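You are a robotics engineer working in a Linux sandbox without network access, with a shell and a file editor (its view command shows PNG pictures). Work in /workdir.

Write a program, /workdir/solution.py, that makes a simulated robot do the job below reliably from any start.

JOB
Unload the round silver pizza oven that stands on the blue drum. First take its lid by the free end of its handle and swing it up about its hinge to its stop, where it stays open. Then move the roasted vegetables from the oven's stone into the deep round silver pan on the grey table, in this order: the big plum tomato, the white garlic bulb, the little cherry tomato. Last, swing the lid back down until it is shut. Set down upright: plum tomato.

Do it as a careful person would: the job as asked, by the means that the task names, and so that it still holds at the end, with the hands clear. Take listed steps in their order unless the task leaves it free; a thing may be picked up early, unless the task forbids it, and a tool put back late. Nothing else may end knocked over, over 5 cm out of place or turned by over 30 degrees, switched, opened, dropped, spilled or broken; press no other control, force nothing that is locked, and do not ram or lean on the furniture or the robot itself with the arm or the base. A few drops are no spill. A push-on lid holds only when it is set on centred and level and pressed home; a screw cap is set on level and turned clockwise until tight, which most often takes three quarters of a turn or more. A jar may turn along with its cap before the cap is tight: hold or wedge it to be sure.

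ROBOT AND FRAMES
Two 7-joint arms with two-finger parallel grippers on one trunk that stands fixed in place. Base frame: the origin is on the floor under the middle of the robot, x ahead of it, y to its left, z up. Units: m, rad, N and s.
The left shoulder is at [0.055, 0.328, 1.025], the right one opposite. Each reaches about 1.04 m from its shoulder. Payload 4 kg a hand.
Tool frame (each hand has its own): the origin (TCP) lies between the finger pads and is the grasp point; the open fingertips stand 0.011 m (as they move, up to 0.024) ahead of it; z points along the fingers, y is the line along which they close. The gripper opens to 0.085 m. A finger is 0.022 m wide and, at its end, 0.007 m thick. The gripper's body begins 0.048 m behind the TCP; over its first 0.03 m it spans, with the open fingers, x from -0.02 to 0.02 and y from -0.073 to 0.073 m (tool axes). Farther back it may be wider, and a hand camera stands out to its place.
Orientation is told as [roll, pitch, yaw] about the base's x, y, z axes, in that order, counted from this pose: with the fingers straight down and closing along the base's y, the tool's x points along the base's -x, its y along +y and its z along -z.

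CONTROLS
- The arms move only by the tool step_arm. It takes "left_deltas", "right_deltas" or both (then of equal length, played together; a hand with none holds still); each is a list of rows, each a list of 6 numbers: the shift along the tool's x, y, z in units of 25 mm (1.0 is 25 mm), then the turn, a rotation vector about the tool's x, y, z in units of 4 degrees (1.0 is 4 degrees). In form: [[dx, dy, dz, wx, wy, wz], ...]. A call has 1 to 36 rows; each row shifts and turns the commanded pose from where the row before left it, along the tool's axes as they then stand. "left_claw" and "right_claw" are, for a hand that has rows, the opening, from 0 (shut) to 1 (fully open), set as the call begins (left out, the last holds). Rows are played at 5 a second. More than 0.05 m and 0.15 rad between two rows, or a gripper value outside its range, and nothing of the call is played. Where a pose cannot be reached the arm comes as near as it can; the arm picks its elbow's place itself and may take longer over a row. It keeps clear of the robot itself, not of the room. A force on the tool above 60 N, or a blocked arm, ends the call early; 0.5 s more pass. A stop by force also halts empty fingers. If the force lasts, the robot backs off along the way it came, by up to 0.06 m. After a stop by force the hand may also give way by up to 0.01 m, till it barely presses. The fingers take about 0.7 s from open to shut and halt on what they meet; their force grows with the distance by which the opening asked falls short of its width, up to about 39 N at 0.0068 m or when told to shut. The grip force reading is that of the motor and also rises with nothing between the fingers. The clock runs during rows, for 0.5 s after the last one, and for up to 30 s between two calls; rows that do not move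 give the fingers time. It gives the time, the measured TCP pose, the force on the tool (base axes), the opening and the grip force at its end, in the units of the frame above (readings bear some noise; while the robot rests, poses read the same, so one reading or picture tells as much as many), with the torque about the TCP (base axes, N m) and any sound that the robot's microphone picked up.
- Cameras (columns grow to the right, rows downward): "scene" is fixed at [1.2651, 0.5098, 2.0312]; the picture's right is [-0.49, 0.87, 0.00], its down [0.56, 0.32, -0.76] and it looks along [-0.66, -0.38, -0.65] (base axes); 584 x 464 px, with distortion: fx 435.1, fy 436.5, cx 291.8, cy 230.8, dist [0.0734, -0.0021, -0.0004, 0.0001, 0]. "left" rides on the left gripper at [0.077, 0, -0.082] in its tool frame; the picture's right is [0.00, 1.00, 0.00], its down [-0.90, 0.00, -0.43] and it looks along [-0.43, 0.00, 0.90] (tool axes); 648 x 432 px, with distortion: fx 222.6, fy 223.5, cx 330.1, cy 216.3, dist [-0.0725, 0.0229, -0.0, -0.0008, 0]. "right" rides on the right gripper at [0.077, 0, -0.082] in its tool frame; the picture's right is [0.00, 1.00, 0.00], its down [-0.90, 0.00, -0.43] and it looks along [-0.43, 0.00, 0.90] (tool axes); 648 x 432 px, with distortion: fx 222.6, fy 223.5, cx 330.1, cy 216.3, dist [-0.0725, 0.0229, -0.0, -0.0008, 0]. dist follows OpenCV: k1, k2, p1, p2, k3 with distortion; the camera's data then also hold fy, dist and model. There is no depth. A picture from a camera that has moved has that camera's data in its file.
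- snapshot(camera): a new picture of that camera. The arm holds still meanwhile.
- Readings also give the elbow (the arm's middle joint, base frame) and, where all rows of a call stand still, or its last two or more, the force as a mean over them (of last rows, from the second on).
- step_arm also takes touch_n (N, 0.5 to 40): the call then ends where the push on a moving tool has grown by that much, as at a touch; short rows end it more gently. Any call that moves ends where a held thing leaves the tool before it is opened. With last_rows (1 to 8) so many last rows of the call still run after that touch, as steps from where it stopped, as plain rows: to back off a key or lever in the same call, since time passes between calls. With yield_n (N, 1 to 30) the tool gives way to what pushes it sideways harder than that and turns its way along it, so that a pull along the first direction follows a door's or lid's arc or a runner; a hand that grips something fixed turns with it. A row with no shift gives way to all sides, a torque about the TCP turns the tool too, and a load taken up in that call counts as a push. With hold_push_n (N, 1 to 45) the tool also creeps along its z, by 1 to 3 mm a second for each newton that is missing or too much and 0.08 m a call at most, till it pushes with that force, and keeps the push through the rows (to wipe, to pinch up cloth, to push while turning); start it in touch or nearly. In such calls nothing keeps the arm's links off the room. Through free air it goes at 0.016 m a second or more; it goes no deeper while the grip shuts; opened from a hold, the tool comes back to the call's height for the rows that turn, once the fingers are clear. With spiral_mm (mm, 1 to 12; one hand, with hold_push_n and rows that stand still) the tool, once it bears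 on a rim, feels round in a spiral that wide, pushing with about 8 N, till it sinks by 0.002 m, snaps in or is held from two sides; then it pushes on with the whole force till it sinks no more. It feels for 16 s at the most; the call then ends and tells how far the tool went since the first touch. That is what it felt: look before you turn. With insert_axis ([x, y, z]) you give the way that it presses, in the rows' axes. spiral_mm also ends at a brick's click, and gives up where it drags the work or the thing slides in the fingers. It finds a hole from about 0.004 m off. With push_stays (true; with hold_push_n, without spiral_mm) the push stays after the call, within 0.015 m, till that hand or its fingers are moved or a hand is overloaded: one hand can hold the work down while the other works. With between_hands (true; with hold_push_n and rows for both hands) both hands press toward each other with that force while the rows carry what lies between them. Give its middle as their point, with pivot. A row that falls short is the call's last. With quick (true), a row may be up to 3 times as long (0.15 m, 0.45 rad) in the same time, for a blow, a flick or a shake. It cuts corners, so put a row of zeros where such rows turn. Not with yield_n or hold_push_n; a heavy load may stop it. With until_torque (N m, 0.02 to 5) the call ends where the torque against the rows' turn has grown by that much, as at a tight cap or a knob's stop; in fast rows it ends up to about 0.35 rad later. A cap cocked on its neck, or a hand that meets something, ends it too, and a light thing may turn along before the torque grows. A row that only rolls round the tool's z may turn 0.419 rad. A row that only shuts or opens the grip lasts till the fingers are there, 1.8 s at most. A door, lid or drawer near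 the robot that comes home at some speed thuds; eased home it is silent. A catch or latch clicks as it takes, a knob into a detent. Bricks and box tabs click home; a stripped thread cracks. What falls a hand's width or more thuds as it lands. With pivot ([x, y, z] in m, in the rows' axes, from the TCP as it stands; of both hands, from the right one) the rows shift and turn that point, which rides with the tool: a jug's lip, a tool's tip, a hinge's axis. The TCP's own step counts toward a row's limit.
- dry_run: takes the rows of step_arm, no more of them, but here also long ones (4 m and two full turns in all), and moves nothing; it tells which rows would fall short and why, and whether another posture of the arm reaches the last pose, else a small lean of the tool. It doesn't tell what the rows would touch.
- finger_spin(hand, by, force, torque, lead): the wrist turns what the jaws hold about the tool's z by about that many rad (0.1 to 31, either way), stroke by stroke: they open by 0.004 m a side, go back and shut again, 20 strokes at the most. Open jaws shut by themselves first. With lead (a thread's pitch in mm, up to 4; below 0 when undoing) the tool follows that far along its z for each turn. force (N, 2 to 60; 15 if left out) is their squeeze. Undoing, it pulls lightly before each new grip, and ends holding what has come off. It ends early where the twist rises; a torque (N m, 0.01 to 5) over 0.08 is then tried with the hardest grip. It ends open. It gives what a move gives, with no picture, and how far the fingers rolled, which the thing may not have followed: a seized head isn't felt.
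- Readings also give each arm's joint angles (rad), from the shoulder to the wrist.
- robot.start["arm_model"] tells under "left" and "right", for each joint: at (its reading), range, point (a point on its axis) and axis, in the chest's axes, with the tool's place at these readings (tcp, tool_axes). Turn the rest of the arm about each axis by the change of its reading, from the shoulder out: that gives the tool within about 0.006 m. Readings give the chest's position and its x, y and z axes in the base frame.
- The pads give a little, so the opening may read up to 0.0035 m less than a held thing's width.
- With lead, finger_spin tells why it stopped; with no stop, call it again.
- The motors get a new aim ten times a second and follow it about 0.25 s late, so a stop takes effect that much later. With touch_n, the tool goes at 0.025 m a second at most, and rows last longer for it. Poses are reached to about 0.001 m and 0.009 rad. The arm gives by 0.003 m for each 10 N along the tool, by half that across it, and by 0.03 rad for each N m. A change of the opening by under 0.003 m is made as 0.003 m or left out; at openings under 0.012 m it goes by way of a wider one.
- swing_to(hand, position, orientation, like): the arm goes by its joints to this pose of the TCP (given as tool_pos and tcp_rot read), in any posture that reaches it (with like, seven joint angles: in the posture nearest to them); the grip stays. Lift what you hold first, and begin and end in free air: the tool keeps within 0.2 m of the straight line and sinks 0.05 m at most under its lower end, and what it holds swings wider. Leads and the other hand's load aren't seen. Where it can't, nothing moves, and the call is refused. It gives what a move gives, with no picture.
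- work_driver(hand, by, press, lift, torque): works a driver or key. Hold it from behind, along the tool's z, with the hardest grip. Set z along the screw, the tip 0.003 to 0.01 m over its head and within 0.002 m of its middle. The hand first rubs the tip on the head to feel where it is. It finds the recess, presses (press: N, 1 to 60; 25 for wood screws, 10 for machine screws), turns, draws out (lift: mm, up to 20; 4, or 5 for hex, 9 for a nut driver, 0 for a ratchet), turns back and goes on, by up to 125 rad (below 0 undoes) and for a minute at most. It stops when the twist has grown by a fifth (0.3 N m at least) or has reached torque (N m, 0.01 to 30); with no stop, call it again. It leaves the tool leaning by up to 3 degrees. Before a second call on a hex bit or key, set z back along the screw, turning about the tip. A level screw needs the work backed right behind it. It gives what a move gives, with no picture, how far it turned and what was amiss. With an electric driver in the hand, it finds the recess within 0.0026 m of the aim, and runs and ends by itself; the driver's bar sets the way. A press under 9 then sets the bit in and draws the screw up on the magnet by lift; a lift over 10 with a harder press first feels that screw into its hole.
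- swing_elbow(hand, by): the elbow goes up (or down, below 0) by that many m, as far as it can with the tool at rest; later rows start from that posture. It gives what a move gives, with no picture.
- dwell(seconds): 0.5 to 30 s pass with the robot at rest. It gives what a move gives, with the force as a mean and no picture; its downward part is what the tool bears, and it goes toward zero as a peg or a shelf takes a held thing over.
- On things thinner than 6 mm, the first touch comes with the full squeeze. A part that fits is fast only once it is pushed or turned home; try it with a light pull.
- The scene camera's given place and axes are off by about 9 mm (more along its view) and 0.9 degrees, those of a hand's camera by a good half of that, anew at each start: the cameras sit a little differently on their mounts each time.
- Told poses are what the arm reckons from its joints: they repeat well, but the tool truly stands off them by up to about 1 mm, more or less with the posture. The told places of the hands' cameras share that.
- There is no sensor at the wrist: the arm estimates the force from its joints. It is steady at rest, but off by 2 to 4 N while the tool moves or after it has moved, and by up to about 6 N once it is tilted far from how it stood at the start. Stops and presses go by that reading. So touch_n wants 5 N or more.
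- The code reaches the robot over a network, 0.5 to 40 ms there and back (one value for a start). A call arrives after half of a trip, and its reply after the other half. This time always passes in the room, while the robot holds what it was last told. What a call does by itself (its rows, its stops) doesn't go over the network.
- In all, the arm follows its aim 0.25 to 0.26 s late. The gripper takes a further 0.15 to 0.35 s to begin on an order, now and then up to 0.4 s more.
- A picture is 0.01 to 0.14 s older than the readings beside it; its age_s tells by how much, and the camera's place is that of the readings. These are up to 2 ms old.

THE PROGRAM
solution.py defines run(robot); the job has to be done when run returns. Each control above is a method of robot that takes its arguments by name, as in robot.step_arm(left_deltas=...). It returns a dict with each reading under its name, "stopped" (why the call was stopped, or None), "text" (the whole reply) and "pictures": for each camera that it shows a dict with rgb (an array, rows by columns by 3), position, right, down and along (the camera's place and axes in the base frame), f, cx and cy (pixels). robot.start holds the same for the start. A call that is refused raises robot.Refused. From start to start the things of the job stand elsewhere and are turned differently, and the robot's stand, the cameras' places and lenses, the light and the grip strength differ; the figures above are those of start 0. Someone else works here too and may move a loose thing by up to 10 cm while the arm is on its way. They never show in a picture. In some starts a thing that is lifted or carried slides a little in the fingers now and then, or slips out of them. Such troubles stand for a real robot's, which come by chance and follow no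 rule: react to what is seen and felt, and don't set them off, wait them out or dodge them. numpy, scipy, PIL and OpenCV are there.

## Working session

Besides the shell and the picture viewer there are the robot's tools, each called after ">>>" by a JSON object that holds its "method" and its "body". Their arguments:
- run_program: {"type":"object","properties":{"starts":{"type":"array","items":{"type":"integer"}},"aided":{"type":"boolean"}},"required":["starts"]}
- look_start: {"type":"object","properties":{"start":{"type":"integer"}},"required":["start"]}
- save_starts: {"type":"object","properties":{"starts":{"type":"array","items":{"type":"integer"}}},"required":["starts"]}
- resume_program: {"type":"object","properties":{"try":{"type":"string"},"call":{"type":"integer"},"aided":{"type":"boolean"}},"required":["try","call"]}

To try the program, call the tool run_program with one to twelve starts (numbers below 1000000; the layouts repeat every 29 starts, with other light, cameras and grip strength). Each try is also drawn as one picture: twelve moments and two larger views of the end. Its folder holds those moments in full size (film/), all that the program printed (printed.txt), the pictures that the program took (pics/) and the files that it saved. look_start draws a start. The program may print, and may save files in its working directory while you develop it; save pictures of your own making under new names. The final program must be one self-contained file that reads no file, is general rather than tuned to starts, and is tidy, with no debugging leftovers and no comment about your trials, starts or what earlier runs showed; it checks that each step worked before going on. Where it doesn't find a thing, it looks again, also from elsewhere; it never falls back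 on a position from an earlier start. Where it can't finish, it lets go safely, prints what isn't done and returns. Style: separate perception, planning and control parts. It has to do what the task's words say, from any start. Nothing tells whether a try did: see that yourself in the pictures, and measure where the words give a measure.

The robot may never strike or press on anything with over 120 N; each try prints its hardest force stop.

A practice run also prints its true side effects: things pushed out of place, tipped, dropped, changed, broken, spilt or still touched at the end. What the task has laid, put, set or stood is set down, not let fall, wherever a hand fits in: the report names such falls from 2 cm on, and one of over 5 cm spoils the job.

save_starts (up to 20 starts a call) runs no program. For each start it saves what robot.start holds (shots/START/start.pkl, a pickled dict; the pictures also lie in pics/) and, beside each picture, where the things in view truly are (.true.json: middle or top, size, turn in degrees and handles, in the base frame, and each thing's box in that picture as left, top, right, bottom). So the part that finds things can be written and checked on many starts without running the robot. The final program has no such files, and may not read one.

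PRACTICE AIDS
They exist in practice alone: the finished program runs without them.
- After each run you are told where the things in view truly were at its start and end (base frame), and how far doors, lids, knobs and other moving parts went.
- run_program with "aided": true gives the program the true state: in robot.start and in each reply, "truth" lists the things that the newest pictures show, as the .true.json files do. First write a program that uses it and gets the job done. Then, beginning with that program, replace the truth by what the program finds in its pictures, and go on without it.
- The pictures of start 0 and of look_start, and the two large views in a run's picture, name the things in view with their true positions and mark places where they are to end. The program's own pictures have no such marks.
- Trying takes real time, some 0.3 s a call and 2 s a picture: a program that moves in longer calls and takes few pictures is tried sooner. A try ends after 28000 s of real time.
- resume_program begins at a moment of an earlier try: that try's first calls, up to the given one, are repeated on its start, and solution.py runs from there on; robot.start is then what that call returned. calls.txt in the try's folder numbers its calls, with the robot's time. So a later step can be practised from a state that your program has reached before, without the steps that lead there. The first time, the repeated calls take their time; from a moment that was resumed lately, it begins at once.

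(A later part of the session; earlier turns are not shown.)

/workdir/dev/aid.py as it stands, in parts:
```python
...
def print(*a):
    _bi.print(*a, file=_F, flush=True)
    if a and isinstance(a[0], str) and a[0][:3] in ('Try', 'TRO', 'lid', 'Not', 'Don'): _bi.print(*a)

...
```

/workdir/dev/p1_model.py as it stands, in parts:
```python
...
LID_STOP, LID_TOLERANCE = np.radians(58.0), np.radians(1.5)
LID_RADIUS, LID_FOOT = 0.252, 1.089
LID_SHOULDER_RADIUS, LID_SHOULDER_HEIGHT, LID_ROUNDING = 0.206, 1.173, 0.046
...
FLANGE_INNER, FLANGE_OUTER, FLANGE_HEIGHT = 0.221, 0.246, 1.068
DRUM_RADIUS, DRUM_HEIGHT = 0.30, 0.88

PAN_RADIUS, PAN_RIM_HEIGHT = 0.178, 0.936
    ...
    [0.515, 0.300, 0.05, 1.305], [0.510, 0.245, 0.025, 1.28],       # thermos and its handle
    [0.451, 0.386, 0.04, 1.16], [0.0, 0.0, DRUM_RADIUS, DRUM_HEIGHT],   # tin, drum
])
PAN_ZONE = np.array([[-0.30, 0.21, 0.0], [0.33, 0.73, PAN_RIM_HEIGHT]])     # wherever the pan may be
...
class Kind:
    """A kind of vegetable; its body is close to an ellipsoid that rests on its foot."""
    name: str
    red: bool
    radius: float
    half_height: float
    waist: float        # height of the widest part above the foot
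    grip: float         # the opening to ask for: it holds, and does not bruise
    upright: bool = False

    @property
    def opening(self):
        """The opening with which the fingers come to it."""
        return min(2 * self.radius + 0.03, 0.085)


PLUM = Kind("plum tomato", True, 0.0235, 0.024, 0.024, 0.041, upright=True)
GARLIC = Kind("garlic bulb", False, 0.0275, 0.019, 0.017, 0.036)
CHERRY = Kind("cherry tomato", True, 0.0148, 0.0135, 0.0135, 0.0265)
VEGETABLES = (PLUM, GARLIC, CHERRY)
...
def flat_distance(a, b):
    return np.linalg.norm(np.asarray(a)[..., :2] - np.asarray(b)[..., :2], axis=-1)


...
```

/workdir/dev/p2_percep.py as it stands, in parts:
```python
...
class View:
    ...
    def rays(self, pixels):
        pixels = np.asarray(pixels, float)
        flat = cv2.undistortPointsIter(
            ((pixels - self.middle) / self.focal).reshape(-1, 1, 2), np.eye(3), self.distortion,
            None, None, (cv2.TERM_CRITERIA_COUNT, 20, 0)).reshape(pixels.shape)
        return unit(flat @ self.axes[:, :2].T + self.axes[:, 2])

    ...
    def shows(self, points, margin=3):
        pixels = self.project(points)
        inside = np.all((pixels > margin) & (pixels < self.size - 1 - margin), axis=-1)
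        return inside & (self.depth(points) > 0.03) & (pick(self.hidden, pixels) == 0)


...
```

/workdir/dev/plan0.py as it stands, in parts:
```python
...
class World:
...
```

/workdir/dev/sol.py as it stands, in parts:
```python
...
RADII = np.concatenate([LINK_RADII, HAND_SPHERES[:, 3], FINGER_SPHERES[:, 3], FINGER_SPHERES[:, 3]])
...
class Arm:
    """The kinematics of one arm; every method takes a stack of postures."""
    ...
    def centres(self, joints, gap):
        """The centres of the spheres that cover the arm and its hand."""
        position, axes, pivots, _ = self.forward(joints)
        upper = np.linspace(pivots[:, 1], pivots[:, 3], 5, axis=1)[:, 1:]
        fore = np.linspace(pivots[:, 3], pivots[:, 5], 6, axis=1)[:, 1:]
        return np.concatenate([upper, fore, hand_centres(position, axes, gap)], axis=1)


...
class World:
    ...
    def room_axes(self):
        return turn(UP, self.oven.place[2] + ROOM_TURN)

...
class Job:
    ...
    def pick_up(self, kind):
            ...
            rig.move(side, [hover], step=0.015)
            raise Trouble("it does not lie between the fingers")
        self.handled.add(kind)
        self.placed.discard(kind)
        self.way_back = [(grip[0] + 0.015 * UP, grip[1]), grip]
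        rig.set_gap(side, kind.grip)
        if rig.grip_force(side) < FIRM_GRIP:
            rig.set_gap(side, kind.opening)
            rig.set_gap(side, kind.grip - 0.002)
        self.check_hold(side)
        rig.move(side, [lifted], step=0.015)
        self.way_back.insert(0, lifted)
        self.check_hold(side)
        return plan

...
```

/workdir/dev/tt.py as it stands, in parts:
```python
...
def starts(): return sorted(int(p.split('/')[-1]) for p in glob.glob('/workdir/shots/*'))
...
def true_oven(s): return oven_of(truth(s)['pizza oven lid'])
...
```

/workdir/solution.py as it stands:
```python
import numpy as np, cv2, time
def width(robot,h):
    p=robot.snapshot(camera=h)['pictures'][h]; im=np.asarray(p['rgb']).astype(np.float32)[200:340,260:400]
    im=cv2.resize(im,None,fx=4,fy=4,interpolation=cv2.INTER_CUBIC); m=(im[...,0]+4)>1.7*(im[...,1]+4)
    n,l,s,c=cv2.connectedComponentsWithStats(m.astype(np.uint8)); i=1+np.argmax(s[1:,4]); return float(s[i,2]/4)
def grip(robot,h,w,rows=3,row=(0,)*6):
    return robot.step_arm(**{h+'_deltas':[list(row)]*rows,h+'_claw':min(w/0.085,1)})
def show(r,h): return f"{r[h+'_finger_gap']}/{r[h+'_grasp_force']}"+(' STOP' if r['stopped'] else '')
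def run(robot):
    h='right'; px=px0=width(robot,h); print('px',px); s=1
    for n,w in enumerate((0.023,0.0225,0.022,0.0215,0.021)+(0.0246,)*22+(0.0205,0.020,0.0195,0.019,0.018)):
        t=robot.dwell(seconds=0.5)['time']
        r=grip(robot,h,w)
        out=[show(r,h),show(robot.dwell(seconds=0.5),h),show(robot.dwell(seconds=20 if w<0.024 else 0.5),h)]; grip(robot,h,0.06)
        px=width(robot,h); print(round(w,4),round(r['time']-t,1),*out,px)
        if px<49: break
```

```bash
cd /workdir/dev; python3 - <<'E'
import re
s=open('p1_model.py').read()
s=s.replace('0.024, 0.024, 0.041, upright=True)','0.024, 0.024, 0.0403, upright=True)').replace('0.0135, 0.0135, 0.0265)','0.0135, 0.0135, 0.0243)')
s=s.replace("grip: float         # the opening to ask for: it holds, and does not bruise","grip: float         # the opening to ask for: it holds firmly, and does not bruise")
s=s.replace("""    [0.451, 0.386, 0.04, 1.16], [0.0, 0.0, DRUM_RADIUS, DRUM_HEIGHT],   # tin, drum
""","""    [0.451, 0.386, 0.04, 1.16], [0.0, 0.0, 0.30, 0.88],             # tin, drum
    [-0.925, -0.371, 0.04, 3.0],                                    # pull cord
""").replace("DRUM_RADIUS, DRUM_HEIGHT = 0.30, 0.88\n","")
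open('p1_model.py','w').write(s)
s=open('p4_ctrl.py').read()
s=s.replace("kind.grip - 0.002)","kind.grip - 0.0025)")
open('p4_ctrl.py','w').write(s)
s=open('p2_percep.py').read()
print(s[:1500])
E
cat > build.sh <<'E'
cd /workdir; cat dev/p1_model.py dev/p2_percep.py dev/p3_plan.py dev/p4_ctrl.py > dev/sol.py
python3 - <<'P'
import re
s=''.join(l for l in open('/workdir/dev/sol.py') if 'DBG' not in l)
s=re.sub(r'\n{4,}','\n\n\n',s)
open('/workdir/dev/final.py','w').write(s)
P
E
sh build.sh; cat t3.py; cat t4.py; cat tt.py; grep -h "step_arm [a-z]* 3 0\.42" ../runs/02*/log.txt | awk '{for(i=1;i<=NF;i++) if($i=="gap") print $5, $(i+1), $(i+2)}'; ls ../shots | wc -l; ls ../shots/3
```

```text
# ======================================================================================
# Perception
# ======================================================================================

# The hand camera as designed, and straight edges of one open finger (mm), in the tool frame.
# Walking along an edge, the picture is brighter on the right.
CAMERA_PLACE = np.array([0.077, 0.0, -0.082])
CAMERA_AXES = frame([-0.4305, 0.0, 0.9026], np.array([-1.0, 0.0, 0.0]))
FINGER_EDGES = 0.001 * np.array([
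    [-10.8, 42.6, 7.3, -10.8, 42.4, -25.2], [7.2, 42.3, 9.4, -6.1, 42.5, 10.1],
    [11.7, 43.5, -26.6, 11.3, 43.7, 5.7], [11.5, 48.7, -4.9, 11.5, 48.7, -26.4],
    [9.1, 44.9, 9.0, 9.2, 42.7, 9.0], [7.3, 55.6, -24.1, 7.0, 55.9, -4.2],
    [10.9, 47.9, -27.4, 10.9, 44.4, -27.2], [9.0, 64.2, -35.0, 8.8, 58.7, -32.8],
    [12.0, 72.3, -50.8, 13.7, 71.8, -41.3], [11.1, 73.6, -37.5, 11.2, 71.5, -35.6],
    [11.0, 14.6, -49.6, 11.0, 8.7, -49.5]]).reshape(-1, 2, 3)
FINGER_OUTLINE = 0.001 * np.array([
    [13, 41, 12], [13, 52, 12], [9, 60, -4], [9, 62, -25], [13, 78, -34], [13, 78, -58],
    [-12, 22, -58], [-12, 40, -30], [-12, 40, 12]])
FULL_GAP = 0.085
LOOKING_DOWN = np.diag([1.0, -1.0, -1.0])
SLANT = np.array([0.8, 0.53, -0.28])     # a direction that no axis of interest runs along
DBG, DBG2 = [], []


class View:
    """A picture with its camera. `axes` has the columns right, down and along."""

    def __init__(self, picture, gap=None):
        self.rgb = np.asarray(picture["rgb"])
 
from tt import *
rng=np.random.default_rng(0)
for s in [int(a) for a in sys.argv[1:]]:
    S=st(s); o=true_oven(s); W=World(o); arms={h:Arm(S,h) for h in ('left','right')}
    along=o.axes@unit(HANDLE_END-HANDLE_ROOT)
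    for h,a in arms.items():
        P=Planner(a,a.known_joints,None,[],rng)
        for a0,a1 in ((0,LID_STOP),(LID_STOP,0)):
            t=time.time(); r=P.swing_lid(replace(W,lid_angle=a0),a1)
            if r:
                p=r[0]; rel=[turn(o.hinge_axis,-an)@q[1] for an,q in ((a0,p.poses[1]),(a1,p.poses[-2]))]
                pit=[np.degrees(np.arctan2(np.cross(-along,q[:,2])@q[:,1],-along@q[:,2])).round() for q in rel]
                roll=np.degrees(np.arccos(np.clip(rel[0][:,1]@rel[1][:,1],-1,1))).round()
                e,lack=P.follow(p.stages,p.joints[None])
                print(s,h,'open' if a1 else 'shut',f'{time.time()-t:.1f}s cost {p.cost:.2f} ease {p.ease:.2f} lift {p.stages[1].load-lack[0]:.1f}','pitch',*pit,'roll',roll,'z',p.poses[1][1][:,2],'y',p.poses[1][1][:,1],p.joints)
from tt import *
rng=np.random.default_rng(0)
for s in [int(a) for a in sys.argv[1:]]:
    S=st(s); o=true_oven(s); W=World(o,lid_angle=LID_STOP,pan=np.array(truth(s)['deep pizza pan']['centre'])); arms={h:Arm(S,h) for h in ('left','right')}
    for kind in (PLUM,CHERRY):
      for x,y in ((.15,0),(0,0),(-.15,0),(0,.16),(0,-.16),(-.1,.11),(-.1,-.11),(.11,.11),(.11,-.11)):
        out=''
        for h,a in arms.items():
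            P=Planner(a,a.known_joints,None,[],rng); t=time.time()
            r=P.transfer(W,Vegetable(kind,o.point([x,y,STONE_HEIGHT+kind.waist])))
            out+=f' | {h} {time.time()-t:.1f}s '+(f'c{r[0].cost:.2f} e{r[0].ease:.2f} tilt{np.degrees(np.arccos(-r[0].poses[1][1][2,2])):.0f}' if r else 'none               ')
        print(s,kind.name[:4],(x,y),out)
import pickle,glob,json,time,sys,numpy as np
from sol import *
np.set_printoptions(precision=3,suppress=True,linewidth=200)
def starts(): return sorted(int(p.split('/')[-1]) for p in glob.glob('/workdir/shots/*'))
def st(s): return pickle.load(open(f'/workdir/shots/{s}/start.pkl','rb'))
def truth(s):
    T={}
    for c in ('left','right','scene'):
        T.update({x['name']:x for x in json.load(open(f'/workdir/shots/{s}/pics/000_{c}.true.json'))['things']})
    return T
def oven_of(l):
    yaw=np.arctan2(l['axis'][1],l['axis'][0])+np.pi/2; yaw=np.radians(127)+np.round((yaw-np.radians(127))/(np.pi/4))*np.pi/4
    c=np.array(l['pivot'])+0.269*heading(yaw); return Oven(c[0],c[1],yaw)
def true_oven(s): return oven_of(truth(s)['pizza oven lid'])
def wrap(a): return (a+np.pi)%(2*np.pi)-np.pi
def pic(base):
    from PIL import Image
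    d=json.load(open(base+'.json')); d['rgb']=np.array(Image.open(base+'.png').convert('RGB')); return d
def draw(v,curves,k=1.0,box=None,text=''):
    from PIL import Image,ImageDraw
    rgb=v.rgb.copy(); rgb[v.hidden>0]=rgb[v.hidden>0]*np.array([1,.6,1])+np.array([0,0,0])
    box=box or (0,0,*v.size); x0,y0,x1,y1=[int(b) for b in box]
    im=Image.fromarray(rgb).crop((x0,y0,x1,y1)).resize((int((x1-x0)*k),int((y1-y0)*k)),Image.BICUBIC); d=ImageDraw.Draw(im)
    for P,col in curves:
        P=np.asarray(P).reshape(-1,3); P=P[v.depth(P)>.02]
        for u,w in (v.project(P)-[x0,y0]+.5)*k: d.rectangle([u-.7,w-.7,u+.7,w+.7],fill=col)
    d.text((3,3),text,fill='yellow'); return im
from cam import sheet

def run_views(run):
    """(record, view) for each snapshot of a run."""
    L=pickle.load(open(f'/workdir/runs/{run}/views.pkl','rb')); F=[f for f in sorted(glob.glob(f'/workdir/runs/{run}/pics/*.png')) if '/000_' not in f]
    assert len(L)==len(F),(run,len(L),len(F))
    from PIL import Image
    for d,f in zip(L,F):
        p=dict(d['picture']); p['rgb']=np.array(Image.open(f).convert('RGB')); c=d['camera']
        v=View(p,d.get(c+'_finger_gap')); d['file']=f; d['T']={t['name']:t for t in d.get('truth') or []}
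        yield d,(v.on_hand(d['mount']) if c!='scene' else v)

def all_views(pattern='*'):
    for r in sorted(glob.glob(f'/workdir/runs/{pattern}/views.pkl')):
        r=r.split('/')[-2]; K={}
        for d,v in run_views(r):
            K.update(d['T']); d['K']=dict(K); d['run']=r
            if d['camera']!='scene': yield d,v
def crop(v,c,r,curves=(),text='',size=160):
    p=v.project(np.array(c)); h=max(r*v.focal[0]/np.linalg.norm(np.array(c)-v.position)*2.0,12)
    return draw(v,curves,size/(2*h),box=(p[0]-h,p[1]-h,p[0]+h,p[1]+h),text=text)
0.4235294117647058 0.0564 22.5
0.4235294117647058 0.0548 39.4
0.4235294117647058 0.0554 29.8
0.4235294117647058 0.0555 40.8
0.4235294117647058 0.0363 0.1
0.4235294117647058 0.0548 40.8
0.4235294117647058 0.0547 27.2
0.4235294117647058 0.036 0.1
0.4235294117647058 0.0556 26.7
60
pics
start.pkl
```

```bash
cd /workdir/dev; sed -n 26,300p p2_percep.py
```

```text
class View:
    """A picture with its camera. `axes` has the columns right, down and along."""

    def __init__(self, picture, gap=None):
        self.rgb = np.asarray(picture["rgb"])
        self.size = np.array(self.rgb.shape[1::-1])
        self.position = np.array(picture["position"], float)
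        self.axes = Rotation.from_matrix(
            np.column_stack([picture[k] for k in ("right", "down", "along")])).as_matrix()
        self.focal = np.array([picture["f"], picture.get("fy", picture["f"])])
        self.middle = np.array([picture["cx"], picture["cy"]])
        self.distortion = np.array(picture.get("dist", np.zeros(5)), float)
        self.gap = gap
        self.tone = np.sqrt(self.rgb.astype(np.float32) + 4.0)
        self.smooth = cv2.GaussianBlur(self.tone, (0, 0), 0.8)
        self.hidden = np.zeros(self.rgb.shape[:2], np.uint8)

    def placed(self, position, axes):
        other = copy.copy(self)
        other.position, other.axes = position, axes
        return other

    def corrected(self, mount):
        """The view with its camera shifted and turned by `mount`, in the camera's own axes."""
        return self.placed(self.position + self.axes @ mount[:3],
                           self.axes @ Rotation.from_rotvec(mount[3:]).as_matrix())

    def on_hand(self, mount):
        """The corrected view of a hand camera, with the fingers marked as hiding the scene."""
        view = self.corrected(mount)
        view.hidden = np.zeros_like(self.hidden)
        inside = self.placed(CAMERA_PLACE, CAMERA_AXES).corrected(mount)
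        closing = FULL_GAP - min(self.gap, FULL_GAP)
        drawn_in = np.array([0.0, -closing / 2, 0.013 * np.sqrt(closing / FULL_GAP)])
        for side in (1, -1):
            outline = inside.project((FINGER_OUTLINE + drawn_in) * [1, side, 1])
            cv2.fillPoly(view.hidden, [outline.round().astype(np.int32)], 1)
        view.hidden[int(inside.project(np.array([0.013, 0.0, -0.048]))[1]):] = 1
        return view

    def redrawn(self, centre, reach, pixel, axes=LOOKING_DOWN):
        """The surroundings of a point as an ideal camera with these axes would see them from here."""
        half = int(reach / pixel)
        steps = (np.arange(4 * half + 2) / 2 - 0.25 - half) * pixel
        points = centre + steps[None, :, None] * axes[:, 0] + steps[:, None, None] * axes[:, 1]
        local = (centre - self.position) @ axes / pixel
        rgb = cv2.resize(sample(self.rgb.astype(np.float32), self.project(points)), None, fx=0.5, fy=0.5,
                         interpolation=cv2.INTER_AREA)
        view = View(dict(rgb=rgb, position=self.position, right=axes[:, 0], down=axes[:, 1], along=axes[:, 2],
                         f=local[2], cx=half - local[0], cy=half - local[1]))
        points = points[::2, ::2]
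        view.hidden[:] = ~self.shows(points) | (unit(points - self.position) @ axes[:, 2] < 0.35)
        return view

    def without(self, outline):
        """The view with whatever lies inside the outline marked as hidden."""
        view = copy.copy(self)
        view.hidden = self.hidden.copy()
        if np.all(self.depth(outline) > 0.02):
            cv2.fillConvexPoly(view.hidden, cv2.convexHull(self.project(outline).round().astype(np.int32)), 1)
        return view

    def depth(self, points):
        return (points - self.position) @ self.axes[:, 2]

    def project(self, points):
        local = (points - self.position) @ self.axes
        flat = np.clip(local[..., :2] / np.maximum(local[..., 2:], 1e-3), -3.0, 3.0)
        x, y = flat[..., 0], flat[..., 1]
        r2 = x * x + y * y
        k1, k2, p1, p2, k3 = self.distortion
        gain = 1 + r2 * (k1 + r2 * (k2 + r2 * k3))
        bent = np.stack([x * gain + 2 * p1 * x * y + p2 * (r2 + 2 * x * x),
                         y * gain + 2 * p2 * x * y + p1 * (r2 + 2 * y * y)], axis=-1)
        return bent * self.focal + self.middle

    def rays(self, pixels):
        pixels = np.asarray(pixels, float)
        flat = cv2.undistortPointsIter(
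            ((pixels - self.middle) / self.focal).reshape(-1, 1, 2), np.eye(3), self.distortion,
            None, None, (cv2.TERM_CRITERIA_COUNT, 20, 0)).reshape(pixels.shape)
        return unit(flat @ self.axes[:, :2].T + self.axes[:, 2])

    def at_height(self, pixels, height):
        rays = self.rays(pixels)
        return self.position + rays * (height - self.position[2]) / rays[..., 2:]

    def shows(self, points, margin=3):
        pixels = self.project(points)
        inside = np.all((pixels > margin) & (pixels < self.size - 1 - margin), axis=-1)
        return inside & (self.depth(points) > 0.03) & (pick(self.hidden, pixels) == 0)


def pick(image, pixels):
    """The values of the nearest pixels."""
    columns = np.clip(pixels[..., 0] + 0.5, 0, image.shape[1] - 1).astype(int)
    rows = np.clip(pixels[..., 1] + 0.5, 0, image.shape[0] - 1).astype(int)
    return image[rows, columns]


def sample(image, pixels):
    """Interpolated values at a two-dimensional array of pixels."""
    return cv2.remap(image, pixels.astype(np.float32), None, cv2.INTER_LINEAR,
                     borderMode=cv2.BORDER_REPLICATE)


def normals_of(pixels):
    """Unit normals, to the right of the way, of curves given as pixels along axis -2."""
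    way = unit(np.gradient(pixels, axis=-2))
    return np.stack([-way[..., 1], way[..., 0]], axis=-1)


def edge_field(view, blur, spread=0.01, faint=0.3):
    """Per pixel, the edge's strength (0 to 1) times the cosine and sine of twice its angle."""
    tone = cv2.GaussianBlur(view.tone, (0, 0), blur)
    gx, gy = cv2.Scharr(tone, cv2.CV_32F, 1, 0) / 32, cv2.Scharr(tone, cv2.CV_32F, 0, 1) / 32
    double = cv2.GaussianBlur(np.stack([(gx * gx - gy * gy).sum(-1), (2 * gx * gy).sum(-1)], axis=-1), (0, 0), spread)
    return double / (np.linalg.norm(double, axis=-1, keepdims=True) + (faint / blur) ** 2)


def edge_agreement(edges, pixels):
    """How well each point of curves in the picture runs along an edge, from -1 to 1."""
    normal, edge = normals_of(pixels), pick(edges, pixels)
    return (edge[..., 0] * (normal[..., 0] ** 2 - normal[..., 1] ** 2)
            + edge[..., 1] * 2 * normal[..., 0] * normal[..., 1])


def edge_votes(view, edges, curves):
    """Each point's vote that the curves lie on clear edges, and which points are in view."""
    vote, shown = edge_agreement(edges, view.project(curves)), view.shows(curves)
    return np.where(vote > 0, vote ** 3, vote / 3) * shown, shown


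def nearest_edges(view, pixels, normals, reach, signed):
    """For each pixel the offset along its normal to the likeliest edge, and that edge's contrast."""
    offsets = np.arange(-reach - 1.0, reach + 1.01, 0.25)
    line = sample(view.smooth, pixels[:, None] + offsets[:, None] * normals[:, None])
    step = line[:, 6:] - line[:, :-6]
    contrast = step.sum(-1) / np.sqrt(3) if signed else np.linalg.norm(step, axis=-1)
    before, here, after = contrast[:, :-2], contrast[:, 1:-1], contrast[:, 2:]
    peak = here * ((here >= before) & (here > after))
    offsets = offsets[4:-4]
    best = np.argmax(np.minimum(peak, 2.0) * np.exp(-(offsets / reach) ** 2), axis=1)
    rows = np.arange(len(best))
    bend = np.minimum(before + after - 2 * here, -1e-6)[rows, best]
    return offsets[best] + 0.125 * (before - after)[rows, best] / bend, peak[rows, best]


def fit_edges(model, guess, spread, reaches, signed=False):
    """Adjust parameters until the model's curves lie on the pictures' edges.

    model(parameters) gives a list of (view, curve); `spread` is how far each parameter may be
    off its guess. Returns the parameters and, per curve, the counts (on an edge, in view).
    """
    guess, spread = np.asarray(guess, float), np.asarray(spread, float)
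    best = guess.copy()
    for reach in reaches:
        matches, shown = [], []
        for view, curve in model(best):
            pixels = view.project(curve)
            normals = normals_of(pixels)
            offset, contrast = nearest_edges(view, pixels, normals, reach, signed)
            shown.append(view.shows(curve))
            good = shown[-1] & (contrast > 0.25)
            matches.append((good, (pixels + offset[:, None] * normals)[good], normals[good]))

        def misses(parameters):
            return [np.sum((view.project(curve[good]) - edge) * normals, axis=1)
                    for (view, curve), (good, edge, normals) in zip(model(parameters), matches)]

        def residuals(parameters):
            miss = np.concatenate(misses(parameters)) / (reach / 4)
            return np.concatenate([np.sign(miss) * np.sqrt(np.log1p(miss ** 2)),
                                   (parameters - guess) / spread])

        best = least_squares(residuals, best, x_scale=spread, max_nfev=15).x
    return best, np.array([(np.sum(np.abs(miss) < 1.0), np.sum(seen))
                           for miss, seen in zip(misses(best), shown)])


def support(counts, least=1):
    """The share of the points in view that lie on an edge."""
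    found, shown = counts.sum(axis=0)
    return found / max(shown, least)


# ---- outlines of the things, as a camera at `eye` sees them ----

def circle(centre, radius, height, count=120, start=0.0, sweep=2 * np.pi):
    angles = np.asarray(start)[..., None] + np.asarray(sweep)[..., None] * np.arange(count) / count
    return level(centre, height)[..., None, :] + radius * heading(angles)


def near_arc(centre, radius, height, eye, count):
    """The part of a circle on an upright cylinder that faces the camera."""
    way = eye - centre
    half = 0.9 * np.arccos(np.clip(radius / flat_distance(eye, centre), 0.0, 0.9))
    return circle(centre, radius, height, count, np.arctan2(way[..., 1], way[..., 0]) - half, 2 * half)


def dome_outline(centre, eye, count):
    """Where the rounded shoulder of the shut lid stands against what is behind it."""
    way = eye - centre
    distance = np.maximum(flat_distance(eye, centre), 1e-3)[..., None]
    rise = eye[2] - LID_SHOULDER_HEIGHT
    side = np.arccos(np.minimum(LID_RADIUS / distance, 1.0))
    over = rise > LID_ROUNDING
    share = np.linspace(0.0, 1.0, count)
    around = side + share * (2 * np.pi - 2 * side) if over else (2 * share - 1) * side
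    out = distance * np.cos(around) - LID_SHOULDER_RADIUS
    lean = np.arccos(np.minimum(LID_ROUNDING / np.hypot(out, rise), 1.0))
    slope = np.arctan2(rise, out) + (-lean if over else lean)
    radial = heading(np.arctan2(way[..., 1], way[..., 0])[..., None] + around)
    return (level(centre, LID_SHOULDER_HEIGHT)[..., None, :]
            + (LID_SHOULDER_RADIUS + LID_ROUNDING * np.cos(slope))[..., None] * radial
            + LID_ROUNDING * np.sin(slope)[..., None] * UP)


def cylinder_outline(start, end, radius, eye, count=24):
    """The two sides and the two end rims of a cylinder."""
    axis = unit(end - start)
    off = eye - start - axis * ((eye - start) @ axis)
    towards = unit(off)
    across = np.cross(axis, towards)
    side = np.arccos(min(radius / max(np.linalg.norm(off), 1e-6), 1.0))
    curves = [np.linspace(start, end, count) + radius * (np.cos(side) * towards + sign * np.sin(side) * across)
              for sign in (1, -1)]
    for point, outward in ((start, -axis), (end, axis)):
        sweep = np.pi if (eye - point) @ outward > 0 else side
        angles = np.linspace(-sweep, sweep, count)[:, None] * 0.92
        curves.append(point + radius * (np.cos(angles) * towards + np.sin(angles) * across))
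    return curves


def handle_outline(oven, angle, eye):
    return cylinder_outline(oven.lid_point(HANDLE_ROOT, angle), oven.lid_point(HANDLE_END, angle),
                            HANDLE_RADIUS, eye)


def label_outline(oven, scale=1.0):
    around = np.linspace(0.0, 2 * np.pi, 60)
    rise = LABEL_HEIGHT + scale * LABEL_HALF_HEIGHT * np.sin(around)
    return oven.point(BODY_RADIUS * heading(scale * LABEL_HALF_ANGLE * np.cos(around)) + np.outer(rise, UP))


def shut_lid_outline(centre, eye, count=60):
    return [dome_outline(centre, eye, count),
            near_arc(centre, LID_RIM_RADIUS, LID_RIM_HEIGHT, eye, count // 2)]


# ---- the hand cameras ----

def calibrate_mount(views):
    """How a hand's camera sits on its mount, from the open fingers in its own pictures."""
    views = [view.placed(CAMERA_PLACE, CAMERA_AXES) for view in views]
    share = np.linspace(0.0, 1.0, 12)[:, None]
    finger = FINGER_EDGES[:, :1] + share * (FINGER_EDGES[:, 1:] - FINGER_EDGES[:, :1])
    curves = np.concatenate([finger, finger[:, ::-1] * [1, -1, 1]])
    steps = np.arange(-0.016, 0.0161, 0.0008)
    shifts = np.stack(np.meshgrid(steps, steps, 1.5 * steps[::2]), axis=-1).reshape(-1, 3)
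    pixels = views[0].project(curves[:, 1::3] - (shifts @ CAMERA_AXES.T)[:, None, None])
    normals = normals_of(views[0].project(curves))[:, 1::3]
    votes = 0.0
    for view in views:
        grey = cv2.GaussianBlur(view.tone.mean(axis=2), (0, 0), 1.3)
        slope = np.stack(np.gradient(grey)[::-1], axis=-1)
        slope /= np.linalg.norm(slope, axis=-1, keepdims=True) + 0.15
        votes = votes + np.sum(pick(slope, pixels) * normals, axis=(1, 2, 3))

    def model(mount):
        return [(seen, curve) for seen in (view.corrected(mount) for view in views) for curve in curves]

    guess = np.concatenate([shifts[np.argmax(votes)], np.zeros(3)])
    return fit_edges(model, guess, [0.005] * 3 + [0.008] * 3, (3, 2, 1.5), signed=True)[0]
```

```bash
cd /workdir/dev; sed -n 300,613p p2_percep.py
```

```text
# ---- the oven ----

def colour_maps(view):
    """Per pixel, from 0 to 1: how far from grey, how blue and how red."""
    r, g, b = np.moveaxis(cv2.GaussianBlur(view.rgb, (0, 0), 1.2).astype(np.float32) + 6, -1, 0)
    most, least = np.maximum(np.maximum(r, g), b), np.minimum(np.minimum(r, g), b)
    return (np.clip(4 * (1 - least / most) - 1, 0, 1), np.clip(2 * np.log(b / r) - 0.6, 0, 1),
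            np.clip(2.5 * np.log(r / np.maximum(g, b)) - 1, 0, 1))


def best_places(places, scores, apart, count):
    """The best-scoring places that lie apart from each other."""
    scores, chosen = scores.copy(), []
    while len(chosen) < count and np.isfinite(scores.max()):
        index = np.argmax(scores)
        chosen.append((places[index], scores[index]))
        scores[flat_distance(places, places[index]) < apart] = -np.inf
    return chosen


def floor_grid(middle, reach, step):
    steps = np.arange(-reach, reach + step / 2, step)
    return level(middle, 0.0) + level(np.stack(np.meshgrid(steps, steps), axis=-1).reshape(-1, 2), 0.0)


def lid_scores(view, centres, blur):
    """How much the picture looks like the shut lid over the blue drum, for each centre."""
    edges = edge_field(view, blur)
    coloured, blue, _ = colour_maps(view)
    votes, shown = (np.concatenate(parts, axis=-1) for parts in zip(*(
        edge_votes(view, edges, curve) for curve in shut_lid_outline(centres, view.position))))
    top = np.concatenate([circle(centres, radius, LID_TOP, 12) for radius in (0.06, 0.12, 0.17)], axis=-2)
    rough = np.linalg.norm(edge_field(view, 3.0), axis=-1)
    drum = near_arc(centres, 0.285, 0.82, view.position, 12)

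    def mean(image, points):
        seen = view.shows(points)
        return np.sum(pick(image, view.project(points)) * seen, axis=-1) / (seen.sum(axis=-1) + 4)

    return (votes.sum(axis=-1) / (0.6 * shown.sum(axis=-1) + 0.4 * shown.shape[-1])
            - 0.5 * mean(coloured + 0.5 * rough, top) + 0.15 * mean(blue, drum))


def facing_scores(view, centre, yaws):
    """How well the handle, the vents and the red label fit, for each way the oven may face."""
    grey = view.smooth.mean(axis=2)
    edges = edge_field(view, 1.2)
    _, _, red = colour_maps(view)
    pixel_size = np.linalg.norm(view.position - level(centre, LID_TOP)) / view.focal[0]
    width = 2 * int(0.02 / pixel_size) + 3
    spots = cv2.dilate(np.clip((cv2.morphologyEx(grey, cv2.MORPH_BLACKHAT, np.ones((width, width))) - 0.8) / 2,
                               0, 1), np.ones((width // 2, width // 2)))
    scores = np.zeros(len(yaws))
    for index, yaw in enumerate(yaws):
        oven = Oven(centre[0], centre[1], yaw)
        vents, label = oven.point(LID_VENTS), label_outline(oven, 0.75)
        if view.position[2] > LID_TOP + 0.1:
            scores[index] += np.sum(pick(spots, view.project(vents)) * view.shows(vents)) / 3
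        if (view.position - centre) @ oven.front > BODY_RADIUS:
            scores[index] += np.mean(pick(red, view.project(label)) * view.shows(label))
        sleeve = np.array(handle_outline(oven, 0.0, view.position))
        slack = floor_grid(np.zeros(3), 0.008, 0.004)[:, None, None]
        votes, _ = edge_votes(view, edges, sleeve + slack)
        bright = np.median(pick(grey, view.project(sleeve[:2].mean(axis=0) + slack[:, 0])), axis=1) / np.median(grey)
        scores[index] += 1.5 * np.max(np.prod(np.clip(votes[:, :2].mean(axis=2) + 0.1, 0, 1), axis=1) ** 0.5
                                      * (0.6 + 0.4 * votes[:, 3].mean(axis=1)) * np.clip(bright, 0, 1.2) ** 2 / 1.44)
    return scores


def spot_oven(view):
    """Likely places of the shut oven in one picture, as (score, oven), the best first."""
    centres = floor_grid(np.array([0.3, 0.0, 0.0]), 1.2, 0.012)
    centres = centres[(flat_distance(centres, np.zeros(3)) > 0.45) & (flat_distance(centres, np.zeros(3)) < 1.4)]
    centres = centres[view.shows(level(centres, LID_TOP), margin=-150)]
    if not len(centres):
        return []
    yaws, found = np.radians(np.arange(0.0, 360.0, 1.5)), []
    for centre, _ in best_places(centres, lid_scores(view, centres, 2.0), 0.1, 3):
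        near = floor_grid(centre, 0.015, 0.003)
        centre, score = best_places(near, lid_scores(view, near, 1.2), 0.0, 1)[0]
        facing = facing_scores(view, centre, yaws)
        for way, fits in best_places(heading(yaws), facing, 0.3, 2):
            found.append((score + 0.3 * fits, Oven(centre[0], centre[1], np.arctan2(way[1], way[0]))))
    return sorted(found, key=lambda entry: -entry[0])



def oven_outlines(oven, angle, eye):
    """The lid's two outlines, the handle's four and, where it faces the camera, the label's."""
    shut_eye = oven.swung(eye, -angle)
    lid = shut_lid_outline(oven.centre, shut_eye, 90)
    if shut_eye[2] < LID_RIM_HEIGHT - 0.02:
        lid[1] = circle(oven.centre, LID_RIM_RADIUS, LID_RIM_HEIGHT, 45)
    facing = (eye - oven.centre) @ oven.front > BODY_RADIUS + 0.08
    return ([oven.swung(curve, angle) for curve in lid] + handle_outline(oven, angle, eye)
            + [label_outline(oven) if facing else np.tile(eye, (60, 1))])


def lid_support(counts):
    """How well the lid and how well its handle are borne out, from the counts of `oven_outlines`."""
    counts = counts.reshape(-1, 7, 2).sum(axis=0)
    return support(counts[:2], 80), support(counts[2:6], 80)


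def find_shut_oven(views, guess):
    """The shut oven near the guess, in hand cameras' views of its front; None if it isn't there."""
    def model(place):
        return [(view, curve) for view in views for curve in oven_outlines(Oven(*place), 0.0, view.position)]

    centres = floor_grid(guess.centre, 0.08, 0.004)
    yaws = guess.place[2] + np.radians(np.arange(-12.0, 12.1, 0.5))
    fits = []
    for centre, _ in best_places(centres, sum(lid_scores(view, centres, 1.6) for view in views), 0.02, 2):
        for way, _ in best_places(heading(yaws), sum(facing_scores(view, centre, yaws) for view in views), 0.015, 3):
            place, counts = fit_edges(model, [*centre[:2], np.arctan2(way[1], way[0])], [0.01, 0.01, 0.03], (5, 3, 2))
            fits.append((*lid_support(counts), place))
    lid, handle, place = max(fits, key=lambda fit: fit[0] + fit[1])
    DBG[:] = lid, handle
    return Oven(*place) if lid > 0.45 and handle > 0.7 else None


def find_handle_shift(view, oven, angle):
    """How far the handle stands off its expected place, where a close view shows that clearly."""
    def model(shift):
        return [(view, curve + shift) for curve in handle_outline(oven, angle, view.position - shift)]

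    across = frame(oven.lid_point(HANDLE_END, angle) - view.position, view.axes[:, 1])
    shifts = floor_grid(np.zeros(3), 0.008, 0.0007) @ across.T
    curves = np.array(handle_outline(oven, angle, view.position))
    votes, _ = edge_votes(view, edge_field(view, 1.4), curves + shifts[:, None, None])
    likeliest = shifts[np.argmax(votes.mean(axis=(1, 2)) - 10 * np.linalg.norm(shifts, axis=1))]
    shift, counts = fit_edges(model, likeliest, [0.0007] * 3, (3, 2))
    DBG[:] = support(counts, 60),
    return shift if support(counts, 60) > 0.5 else np.zeros(3)


def find_lid_angle(views, oven, expected):
    """How far the lid stands open; None if the views don't show that clearly."""
    def model(values):
        return [(view, curve + values[1:]) for view in views
                for curve in oven_outlines(oven, values[0], view.position - values[1:])]

    angles = np.radians(np.arange(-0.4, 58.5, 0.2))
    slacks = floor_grid(np.zeros(3), 0.0045, 0.0015) @ np.swapaxes(turn(oven.hinge_axis, angles) @ oven.axes, 1, 2)
    scores = np.zeros(slacks.shape[:2])
    for view in views:
        edges = edge_field(view, 1.6)
        for score, angle, shifts in zip(scores, angles, slacks):
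            curves = oven_outlines(oven, angle, view.position)
            score += edge_votes(view, edges, curves[2:6] + shifts[:, None, None])[0].sum(axis=(1, 2))
            score += 0.3 * sum(edge_votes(view, edges, curve)[0].sum() for curve in curves[:2])
    fits = []
    for way, _ in best_places(heading(angles), scores.max(axis=1), 0.02, 4):
        index = np.argmax(heading(angles) @ way)
        values, counts = fit_edges(model, [angles[index], *slacks[index, np.argmax(scores[index])]],
                                   [0.003, 0.001, 0.001, 0.001], (3, 2))
        lid, handle = lid_support(counts)
        fits.append((handle + 0.5 * lid + 0.15 * (abs(values[0] - expected) < LID_TOLERANCE), values[0]))
    evidence, angle = max(fits)
    DBG[:] = evidence,
    return float(np.clip(angle, 0.0, LID_STOP)) if evidence > 0.66 else None


def climb(score, starts, axes, steps):
    """The best-scoring point near any of the starts, found on ever finer grids in the plane of the axes."""
    results = []
    for point in starts:
        for step in steps:
            points = point + floor_grid(np.zeros(3), 3 * step, step) @ axes.T
            scores = score(points)
            point = points[np.argmax(scores)]
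        results.append((scores.max(), point))
    return max(results, key=lambda result: result[0], default=(-np.inf, None))


def from_above(view, oven, centre, reach, pixel):
    """The level surroundings of a point, redrawn from above; what the oven covers counts as hidden."""
    above = view.redrawn(centre, reach, pixel)
    if centre[2] < STONE_HEIGHT and view.position[2] > FLANGE_HEIGHT + 0.02:
        return above.without(np.concatenate([circle(oven.centre, FLANGE_OUTER, FLANGE_HEIGHT),
                                             circle(oven.centre, BODY_RADIUS, centre[2])]))
    return above.without(circle(oven.centre, FLANGE_OUTER, centre[2])) if centre[2] < STONE_HEIGHT else above


# ---- the pan ----

def find_pan(view, oven, guess, reach):
    """The middle of the pan's rim within reach of the guess, or None."""
    if view.position[2] < PAN_RIM_HEIGHT + 0.04:
        return None
    above = from_above(view, oven, level(guess, PAN_RIM_HEIGHT), reach + PAN_RADIUS + 0.02, 0.002)

    def rings(centres):
        return np.stack([circle(centres, PAN_RADIUS, PAN_RIM_HEIGHT, 72),
                         circle(centres, PAN_FLOOR_RADIUS, PAN_FLOOR, 72)], axis=-3)

    def scorer(blur):
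        edges = edge_field(above, blur)
        return lambda centres: edge_votes(above, edges, rings(centres))[0].sum(axis=(-1, -2))

    centres = level(floor_grid(guess, reach, 0.006), PAN_RIM_HEIGHT)
    centres = centres[flat_distance(centres, oven.centre) > 0.33]
    starts = [centre for centre, _ in best_places(centres, scorer(1.8)(centres), 0.02, 3)]
    _, centre = climb(scorer(1.0), starts, np.eye(3), (0.002, 0.0007))
    votes, shown = edge_votes(above, edge_field(above, 1.0), rings(centre))
    DBG[:] = *(votes.sum(axis=1) / np.maximum(shown.sum(axis=1), 1)), shown.mean()
    return centre if shown.mean() > 0.33 and votes[0].sum() > 0.45 * shown[0].sum() else None


# ---- the vegetables ----

def body_outline(kind, centre, eye, scale=1.0, stem=UP, count=32):
    """Where a vegetable's body, made larger by `scale`, stands against what is behind it."""
    body = scale * frame(stem, SLANT) * [kind.radius, kind.radius, kind.half_height]
    sight = (eye - centre) @ np.linalg.inv(body).T
    inverse = 1 / np.maximum(np.linalg.norm(sight, axis=-1, keepdims=True), 1.01)
    ring = circle(np.zeros(3), 1.0, 0.0, count) @ np.swapaxes(frame(sight, SLANT), -1, -2)
    return centre[..., None, :] + (np.sqrt(1 - inverse ** 2)[..., None] * ring
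                                   + (inverse ** 2 * sight)[..., None, :]) @ body.T


def tomato_scorer(view, kind, least):
    """Scores centres by a red body that ends at the outline; `least` is the share that must be in view."""
    red = np.clip(7 * np.log(view.smooth[..., 0] / view.smooth[..., 1:].max(axis=2)) - 0.9, 0, 1)
    red = cv2.morphologyEx(red, cv2.MORPH_CLOSE, cv2.getStructuringElement(cv2.MORPH_ELLIPSE, (7, 7)))

    def score(centres):
        rings = [body_outline(kind, centres, view.position, scale) for scale in (0.6, 0.88, 1.12)]
        core, inner, outer = (sample(red, view.project(ring)) for ring in rings)
        shown = view.shows(rings[2])
        return (np.sum((0.25 * core + 0.75 * inner - outer) * shown, axis=1)
                / np.maximum(shown.sum(axis=1), least * shown.shape[1]))
    return score


def garlic_scorer(view, kind, least):
    """Scores centres by a round, pale body with creases that is tinted otherwise than its ground."""
    light, tone = cv2.GaussianBlur(np.log(view.rgb + 8.0), (0, 0), 0.8), view.smooth.mean(axis=2)
    grey, tint = light.mean(axis=2), light[..., 0] - light[..., 2]
    creases = cv2.morphologyEx(tone, cv2.MORPH_BLACKHAT, np.ones((5, 5)))
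    plain = view.hidden == 0
    tinted = np.clip((np.abs(tint - np.median(tint[plain])) - 0.05) / 0.15, 0, 1)
    creased = np.clip((creases - 2 * np.median(creases[plain])) / 0.15, 0, 1)
    red = cv2.dilate(colour_maps(view)[2], np.ones((7, 7)))
    edges = edge_field(view, 2.0, spread=1.0, faint=0.2)
    meridians = circle(np.zeros(3), 1.0, 0.0, 54)[:, None] * GARLIC_SECTION[:, :1] + UP * GARLIC_SECTION[:, 1:]

    def score(centres):
        *rings, outline, near = (body_outline(kind, centres, view.position, scale)
                                 for scale in (0.35, 0.6, 0.85, 1.0, 1.15))
        seen = view.shows(np.concatenate([*rings, near], axis=1)).mean(axis=1)
        inside, outline, near = (view.project(ring) for ring in (np.concatenate(rings, axis=1), outline, near))

        def contrast(image):
            return sample(image, inside).mean(axis=1) - sample(image, near).mean(axis=1)

        around = np.mean([sample(tone, view.project(centres[:, None] + ring)) for ring in meridians.swapaxes(0, 1)], 0)
        dips = np.minimum(np.roll(around, 2, axis=1), np.roll(around, -2, axis=1)) - around
        return (1.9 * np.clip(dips / 0.1, 0, 1).mean(axis=1) + 0.45 * sample(creased, inside).mean(axis=1)
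                + 0.35 * edge_agreement(edges, outline).mean(axis=1)
                + 0.45 * contrast(tinted) + 0.2 * np.clip(contrast(grey), -0.15, 0.25)
                - 2 * pick(red, inside).mean(axis=1) - 2 * np.maximum(least - seen, 0.0))
    return score


def scorer_for(view, kind, least):
    return (tomato_scorer if kind.red else garlic_scorer)(view, kind, least)


def find_on_ground(above, kind, ground):
    """The score and the centre of the likeliest vegetable of a kind on a ground."""
    centres = level(floor_grid(ground.middle, ground.reach, kind.radius / 4), ground.middle[2] + kind.waist)
    centres = centres[ground.bears(centres) & above.shows(centres)]
    if len(centres) < 20:
        return -np.inf, None
    score = scorer_for(above, kind, 0.9)
    starts = [centre for centre, _ in best_places(centres, score(centres), kind.radius / 2, 6)]
    return climb(score, starts, np.eye(3), (kind.radius / 14, 0.0005))


def with_stem(view, kind, centre):
    """The vegetable at this centre, with the way that its green stalk points if it has to stand upright."""
    if not kind.upright:
        return Vegetable(kind, centre)
    ways = unit(np.random.default_rng(0).normal(size=(6000, 3)))
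    skin = centre + kind.half_height * ways
    visible = view.shows(skin) & (np.sum(unit(view.position - skin) * ways, axis=1) > 0.25)
    red, green, blue = pick(view.smooth ** 2, view.project(skin)).T
    leafy = visible & (green > 0.9 * red) & (green > 1.15 * blue)
    DBG[:] = leafy.sum(), np.mean(visible[ways[:, 2] > 0.93])
    if leafy.sum() >= 15:
        return Vegetable(kind, centre, unit(np.median(ways[leafy], axis=0)))
    if unit(view.position - centre)[2] > 0.65 and np.mean(visible[ways[:, 2] > 0.93]) > 0.8:
        return Vegetable(kind, centre, -unit(ways[visible].mean(axis=0)))
    return Vegetable(kind, centre)


def find_vegetables(view, oven, ground, kinds):
    """Those of these kinds of vegetable that the view shows on a ground."""
    found = {}
    if not kinds or view.position[2] < ground.middle[2] + 0.06:
        return found
    above = from_above(view, oven, ground.middle + 0.02 * UP, ground.reach + 0.04, 0.0012)
    for kind in sorted(kinds, key=lambda kind: (not kind.red, -kind.radius)):
        score, centre = find_on_ground(above, kind, ground)
        DBG2.append((kind, score, centre))
        if score > (0.6 if kind.red else 0.68 + ground.clutter):
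            found[kind] = with_stem(view, kind, centre)
            above = above.without(body_outline(kind, centre, view.position, 1.15))
    return found
```

```bash
cd /workdir/dev; python3 - <<'E'
import ast,re,collections
s=open('final.py').read(); t=ast.parse(s)
print('lines',s.count('\n'),'long',[i+1 for i,l in enumerate(s.split('\n')) if len(l)>120])
words=collections.Counter(re.findall(r'[A-Za-z_]\w*',s))
names=set()
for n in ast.walk(t):
    if isinstance(n,(ast.FunctionDef,ast.ClassDef)): names.add(n.name)
    if isinstance(n,ast.Name) and isinstance(n.ctx,ast.Store): names.add(n.id)
    if isinstance(n,ast.Attribute) and isinstance(n.ctx,ast.Store): names.add(n.attr)
    if isinstance(n,ast.alias): names.add(n.asname or n.name)
    if isinstance(n,ast.arg): names.add(n.arg)
print('once',[n for n in names if words[n]<2])
for f in ast.walk(t):
    if isinstance(f,ast.FunctionDef):
        st={n.id for n in ast.walk(f) if isinstance(n,ast.Name) and isinstance(n.ctx,ast.Store)}|{a.arg for a in f.args.args}
        ld={n.id for n in ast.walk(f) if isinstance(n,ast.Name) and isinstance(n.ctx,ast.Load)}
        u=st-ld-{'_','self'}
        if u: print(f.name,u)
E
grep -n "DBG\|start [0-9]\|trial" final.py; sed -n 172,186p final.py; head -5 ../runs/022_start11/calls.txt; cat > t10.py <<'E'
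from tt import *
import final
seen=set()
for s in starts():
    if s%29 in seen: continue
    seen.add(s%29); S=st(s); o=true_oven(s); W=World(o); out=[]
    post=W.oven.centre+W.room_axes()@np.array([-0.925,-0.371,0])
    for h in ('left','right'):
        a=Arm(S,h); c=a.centres(a.known_joints[None],0.085)[0]; out.append(round(float((flat_distance(c,post)-RADII-0.04).min()),3))
    print(s,post[:2],out)
E
python3 t10.py
```

```text
lines 1899 long []
once ['at_height', 'LID_FOOT']
find_lid_angle {'score'}

    def lean(self):
        return 0.0 if self.stem is None else np.arccos(np.clip(self.stem[2], -1.0, 1.0))

    def righting(self, most=np.radians(100.0)):
        """The turn towards upright, for a kind that has to stand so."""
        if not self.kind.upright or self.lean() < np.radians(12.0):
            return np.eye(3)
        return turn(np.cross(self.stem, UP), min(self.lean(), most))

# ======================================================================================
# Perception
# ======================================================================================

# The hand camera as designed, and straight edges of one open finger (mm), in the tool frame.
1 1.4 s snapshot
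2 7.7 s swing_to
3 7.7 s snapshot
4 15.9 s swing_to
5 19.0 s swing_to
0 [-0.258 -0.619] [0.796, 0.365]
1 [-0.308 -0.569] [0.771, 0.375]
2 [-0.258 -0.569] [0.75, 0.331]
3 [1.758 0.519] [1.176, 1.418]
4 [-0.308 -0.569] [0.771, 0.375]
5 [-0.258 -0.619] [0.796, 0.365]
6 [-0.258 -0.619] [0.796, 0.366]
7 [-0.308 -0.669] [0.861, 0.388]
8 [-0.208 -0.619] [0.779, 0.332]
9 [ 0.468 -0.974] [1.2, 0.378]
10 [-0.258 -0.619] [0.796, 0.365]
11 [-0.308 -0.569] [0.771, 0.375]
12 [-0.258 -0.669] [0.843, 0.402]
13 [-0.258 -0.619] [0.796, 0.366]
14 [-0.208 -0.619] [0.779, 0.332]
15 [-0.308 -0.619] [0.815, 0.356]
16 [-0.258 -0.569] [0.75, 0.331]
17 [-0.208 -0.619] [0.779, 0.332]
18 [-0.208 -0.619] [0.779, 0.332]
19 [-0.308 -0.619] [0.817, 0.356]
20 [-0.258 -0.669] [0.843, 0.402]
21 [-0.258 -0.669] [0.843, 0.402]
22 [-0.258 -0.569] [0.75, 0.331]
23 [-0.308 -0.569] [0.771, 0.375]
24 [-0.258 -0.569] [0.75, 0.331]
25 [-0.258 -0.619] [0.796, 0.365]
26 [-0.585 -0.291] [0.846, 0.552]
27 [-0.258 -0.619] [0.796, 0.366]
28 [-0.308 -0.669] [0.861, 0.388]
```

```bash
cd /workdir/dev; grep -n "rays\|at_height\|LID_FOOT" p*.py; python3 - <<'E'
s=open('p2_percep.py').read()
a=s.index('    def rays(self, pixels):'); b=s.index('    def shows(self, points')
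s=s[:a]+s[b:]
s='\n'+s
s=s.replace("\n\n\n\ndef oven_outlines","\n\n\ndef oven_outlines")
open('p2_percep.py','w').write(s)
s=open('p1_model.py').read().replace("LID_RADIUS, LID_FOOT = 0.252, 1.089","LID_RADIUS = 0.252")
open('p1_model.py','w').write(s)
E
sh build.sh; grep -n "rays" final.py; python3 -c "import final"; cp final.py ../solution.py; cp -r /workdir/dev /workdir/dev_bak2
```

```text
p1_model.py:25:LID_RADIUS, LID_FOOT = 0.252, 1.089
p2_percep.py:102:    def rays(self, pixels):
p2_percep.py:109:    def at_height(self, pixels, height):
p2_percep.py:110:        rays = self.rays(pixels)
p2_percep.py:111:        return self.position + rays * (height - self.position[2]) / rays[..., 2:]
```

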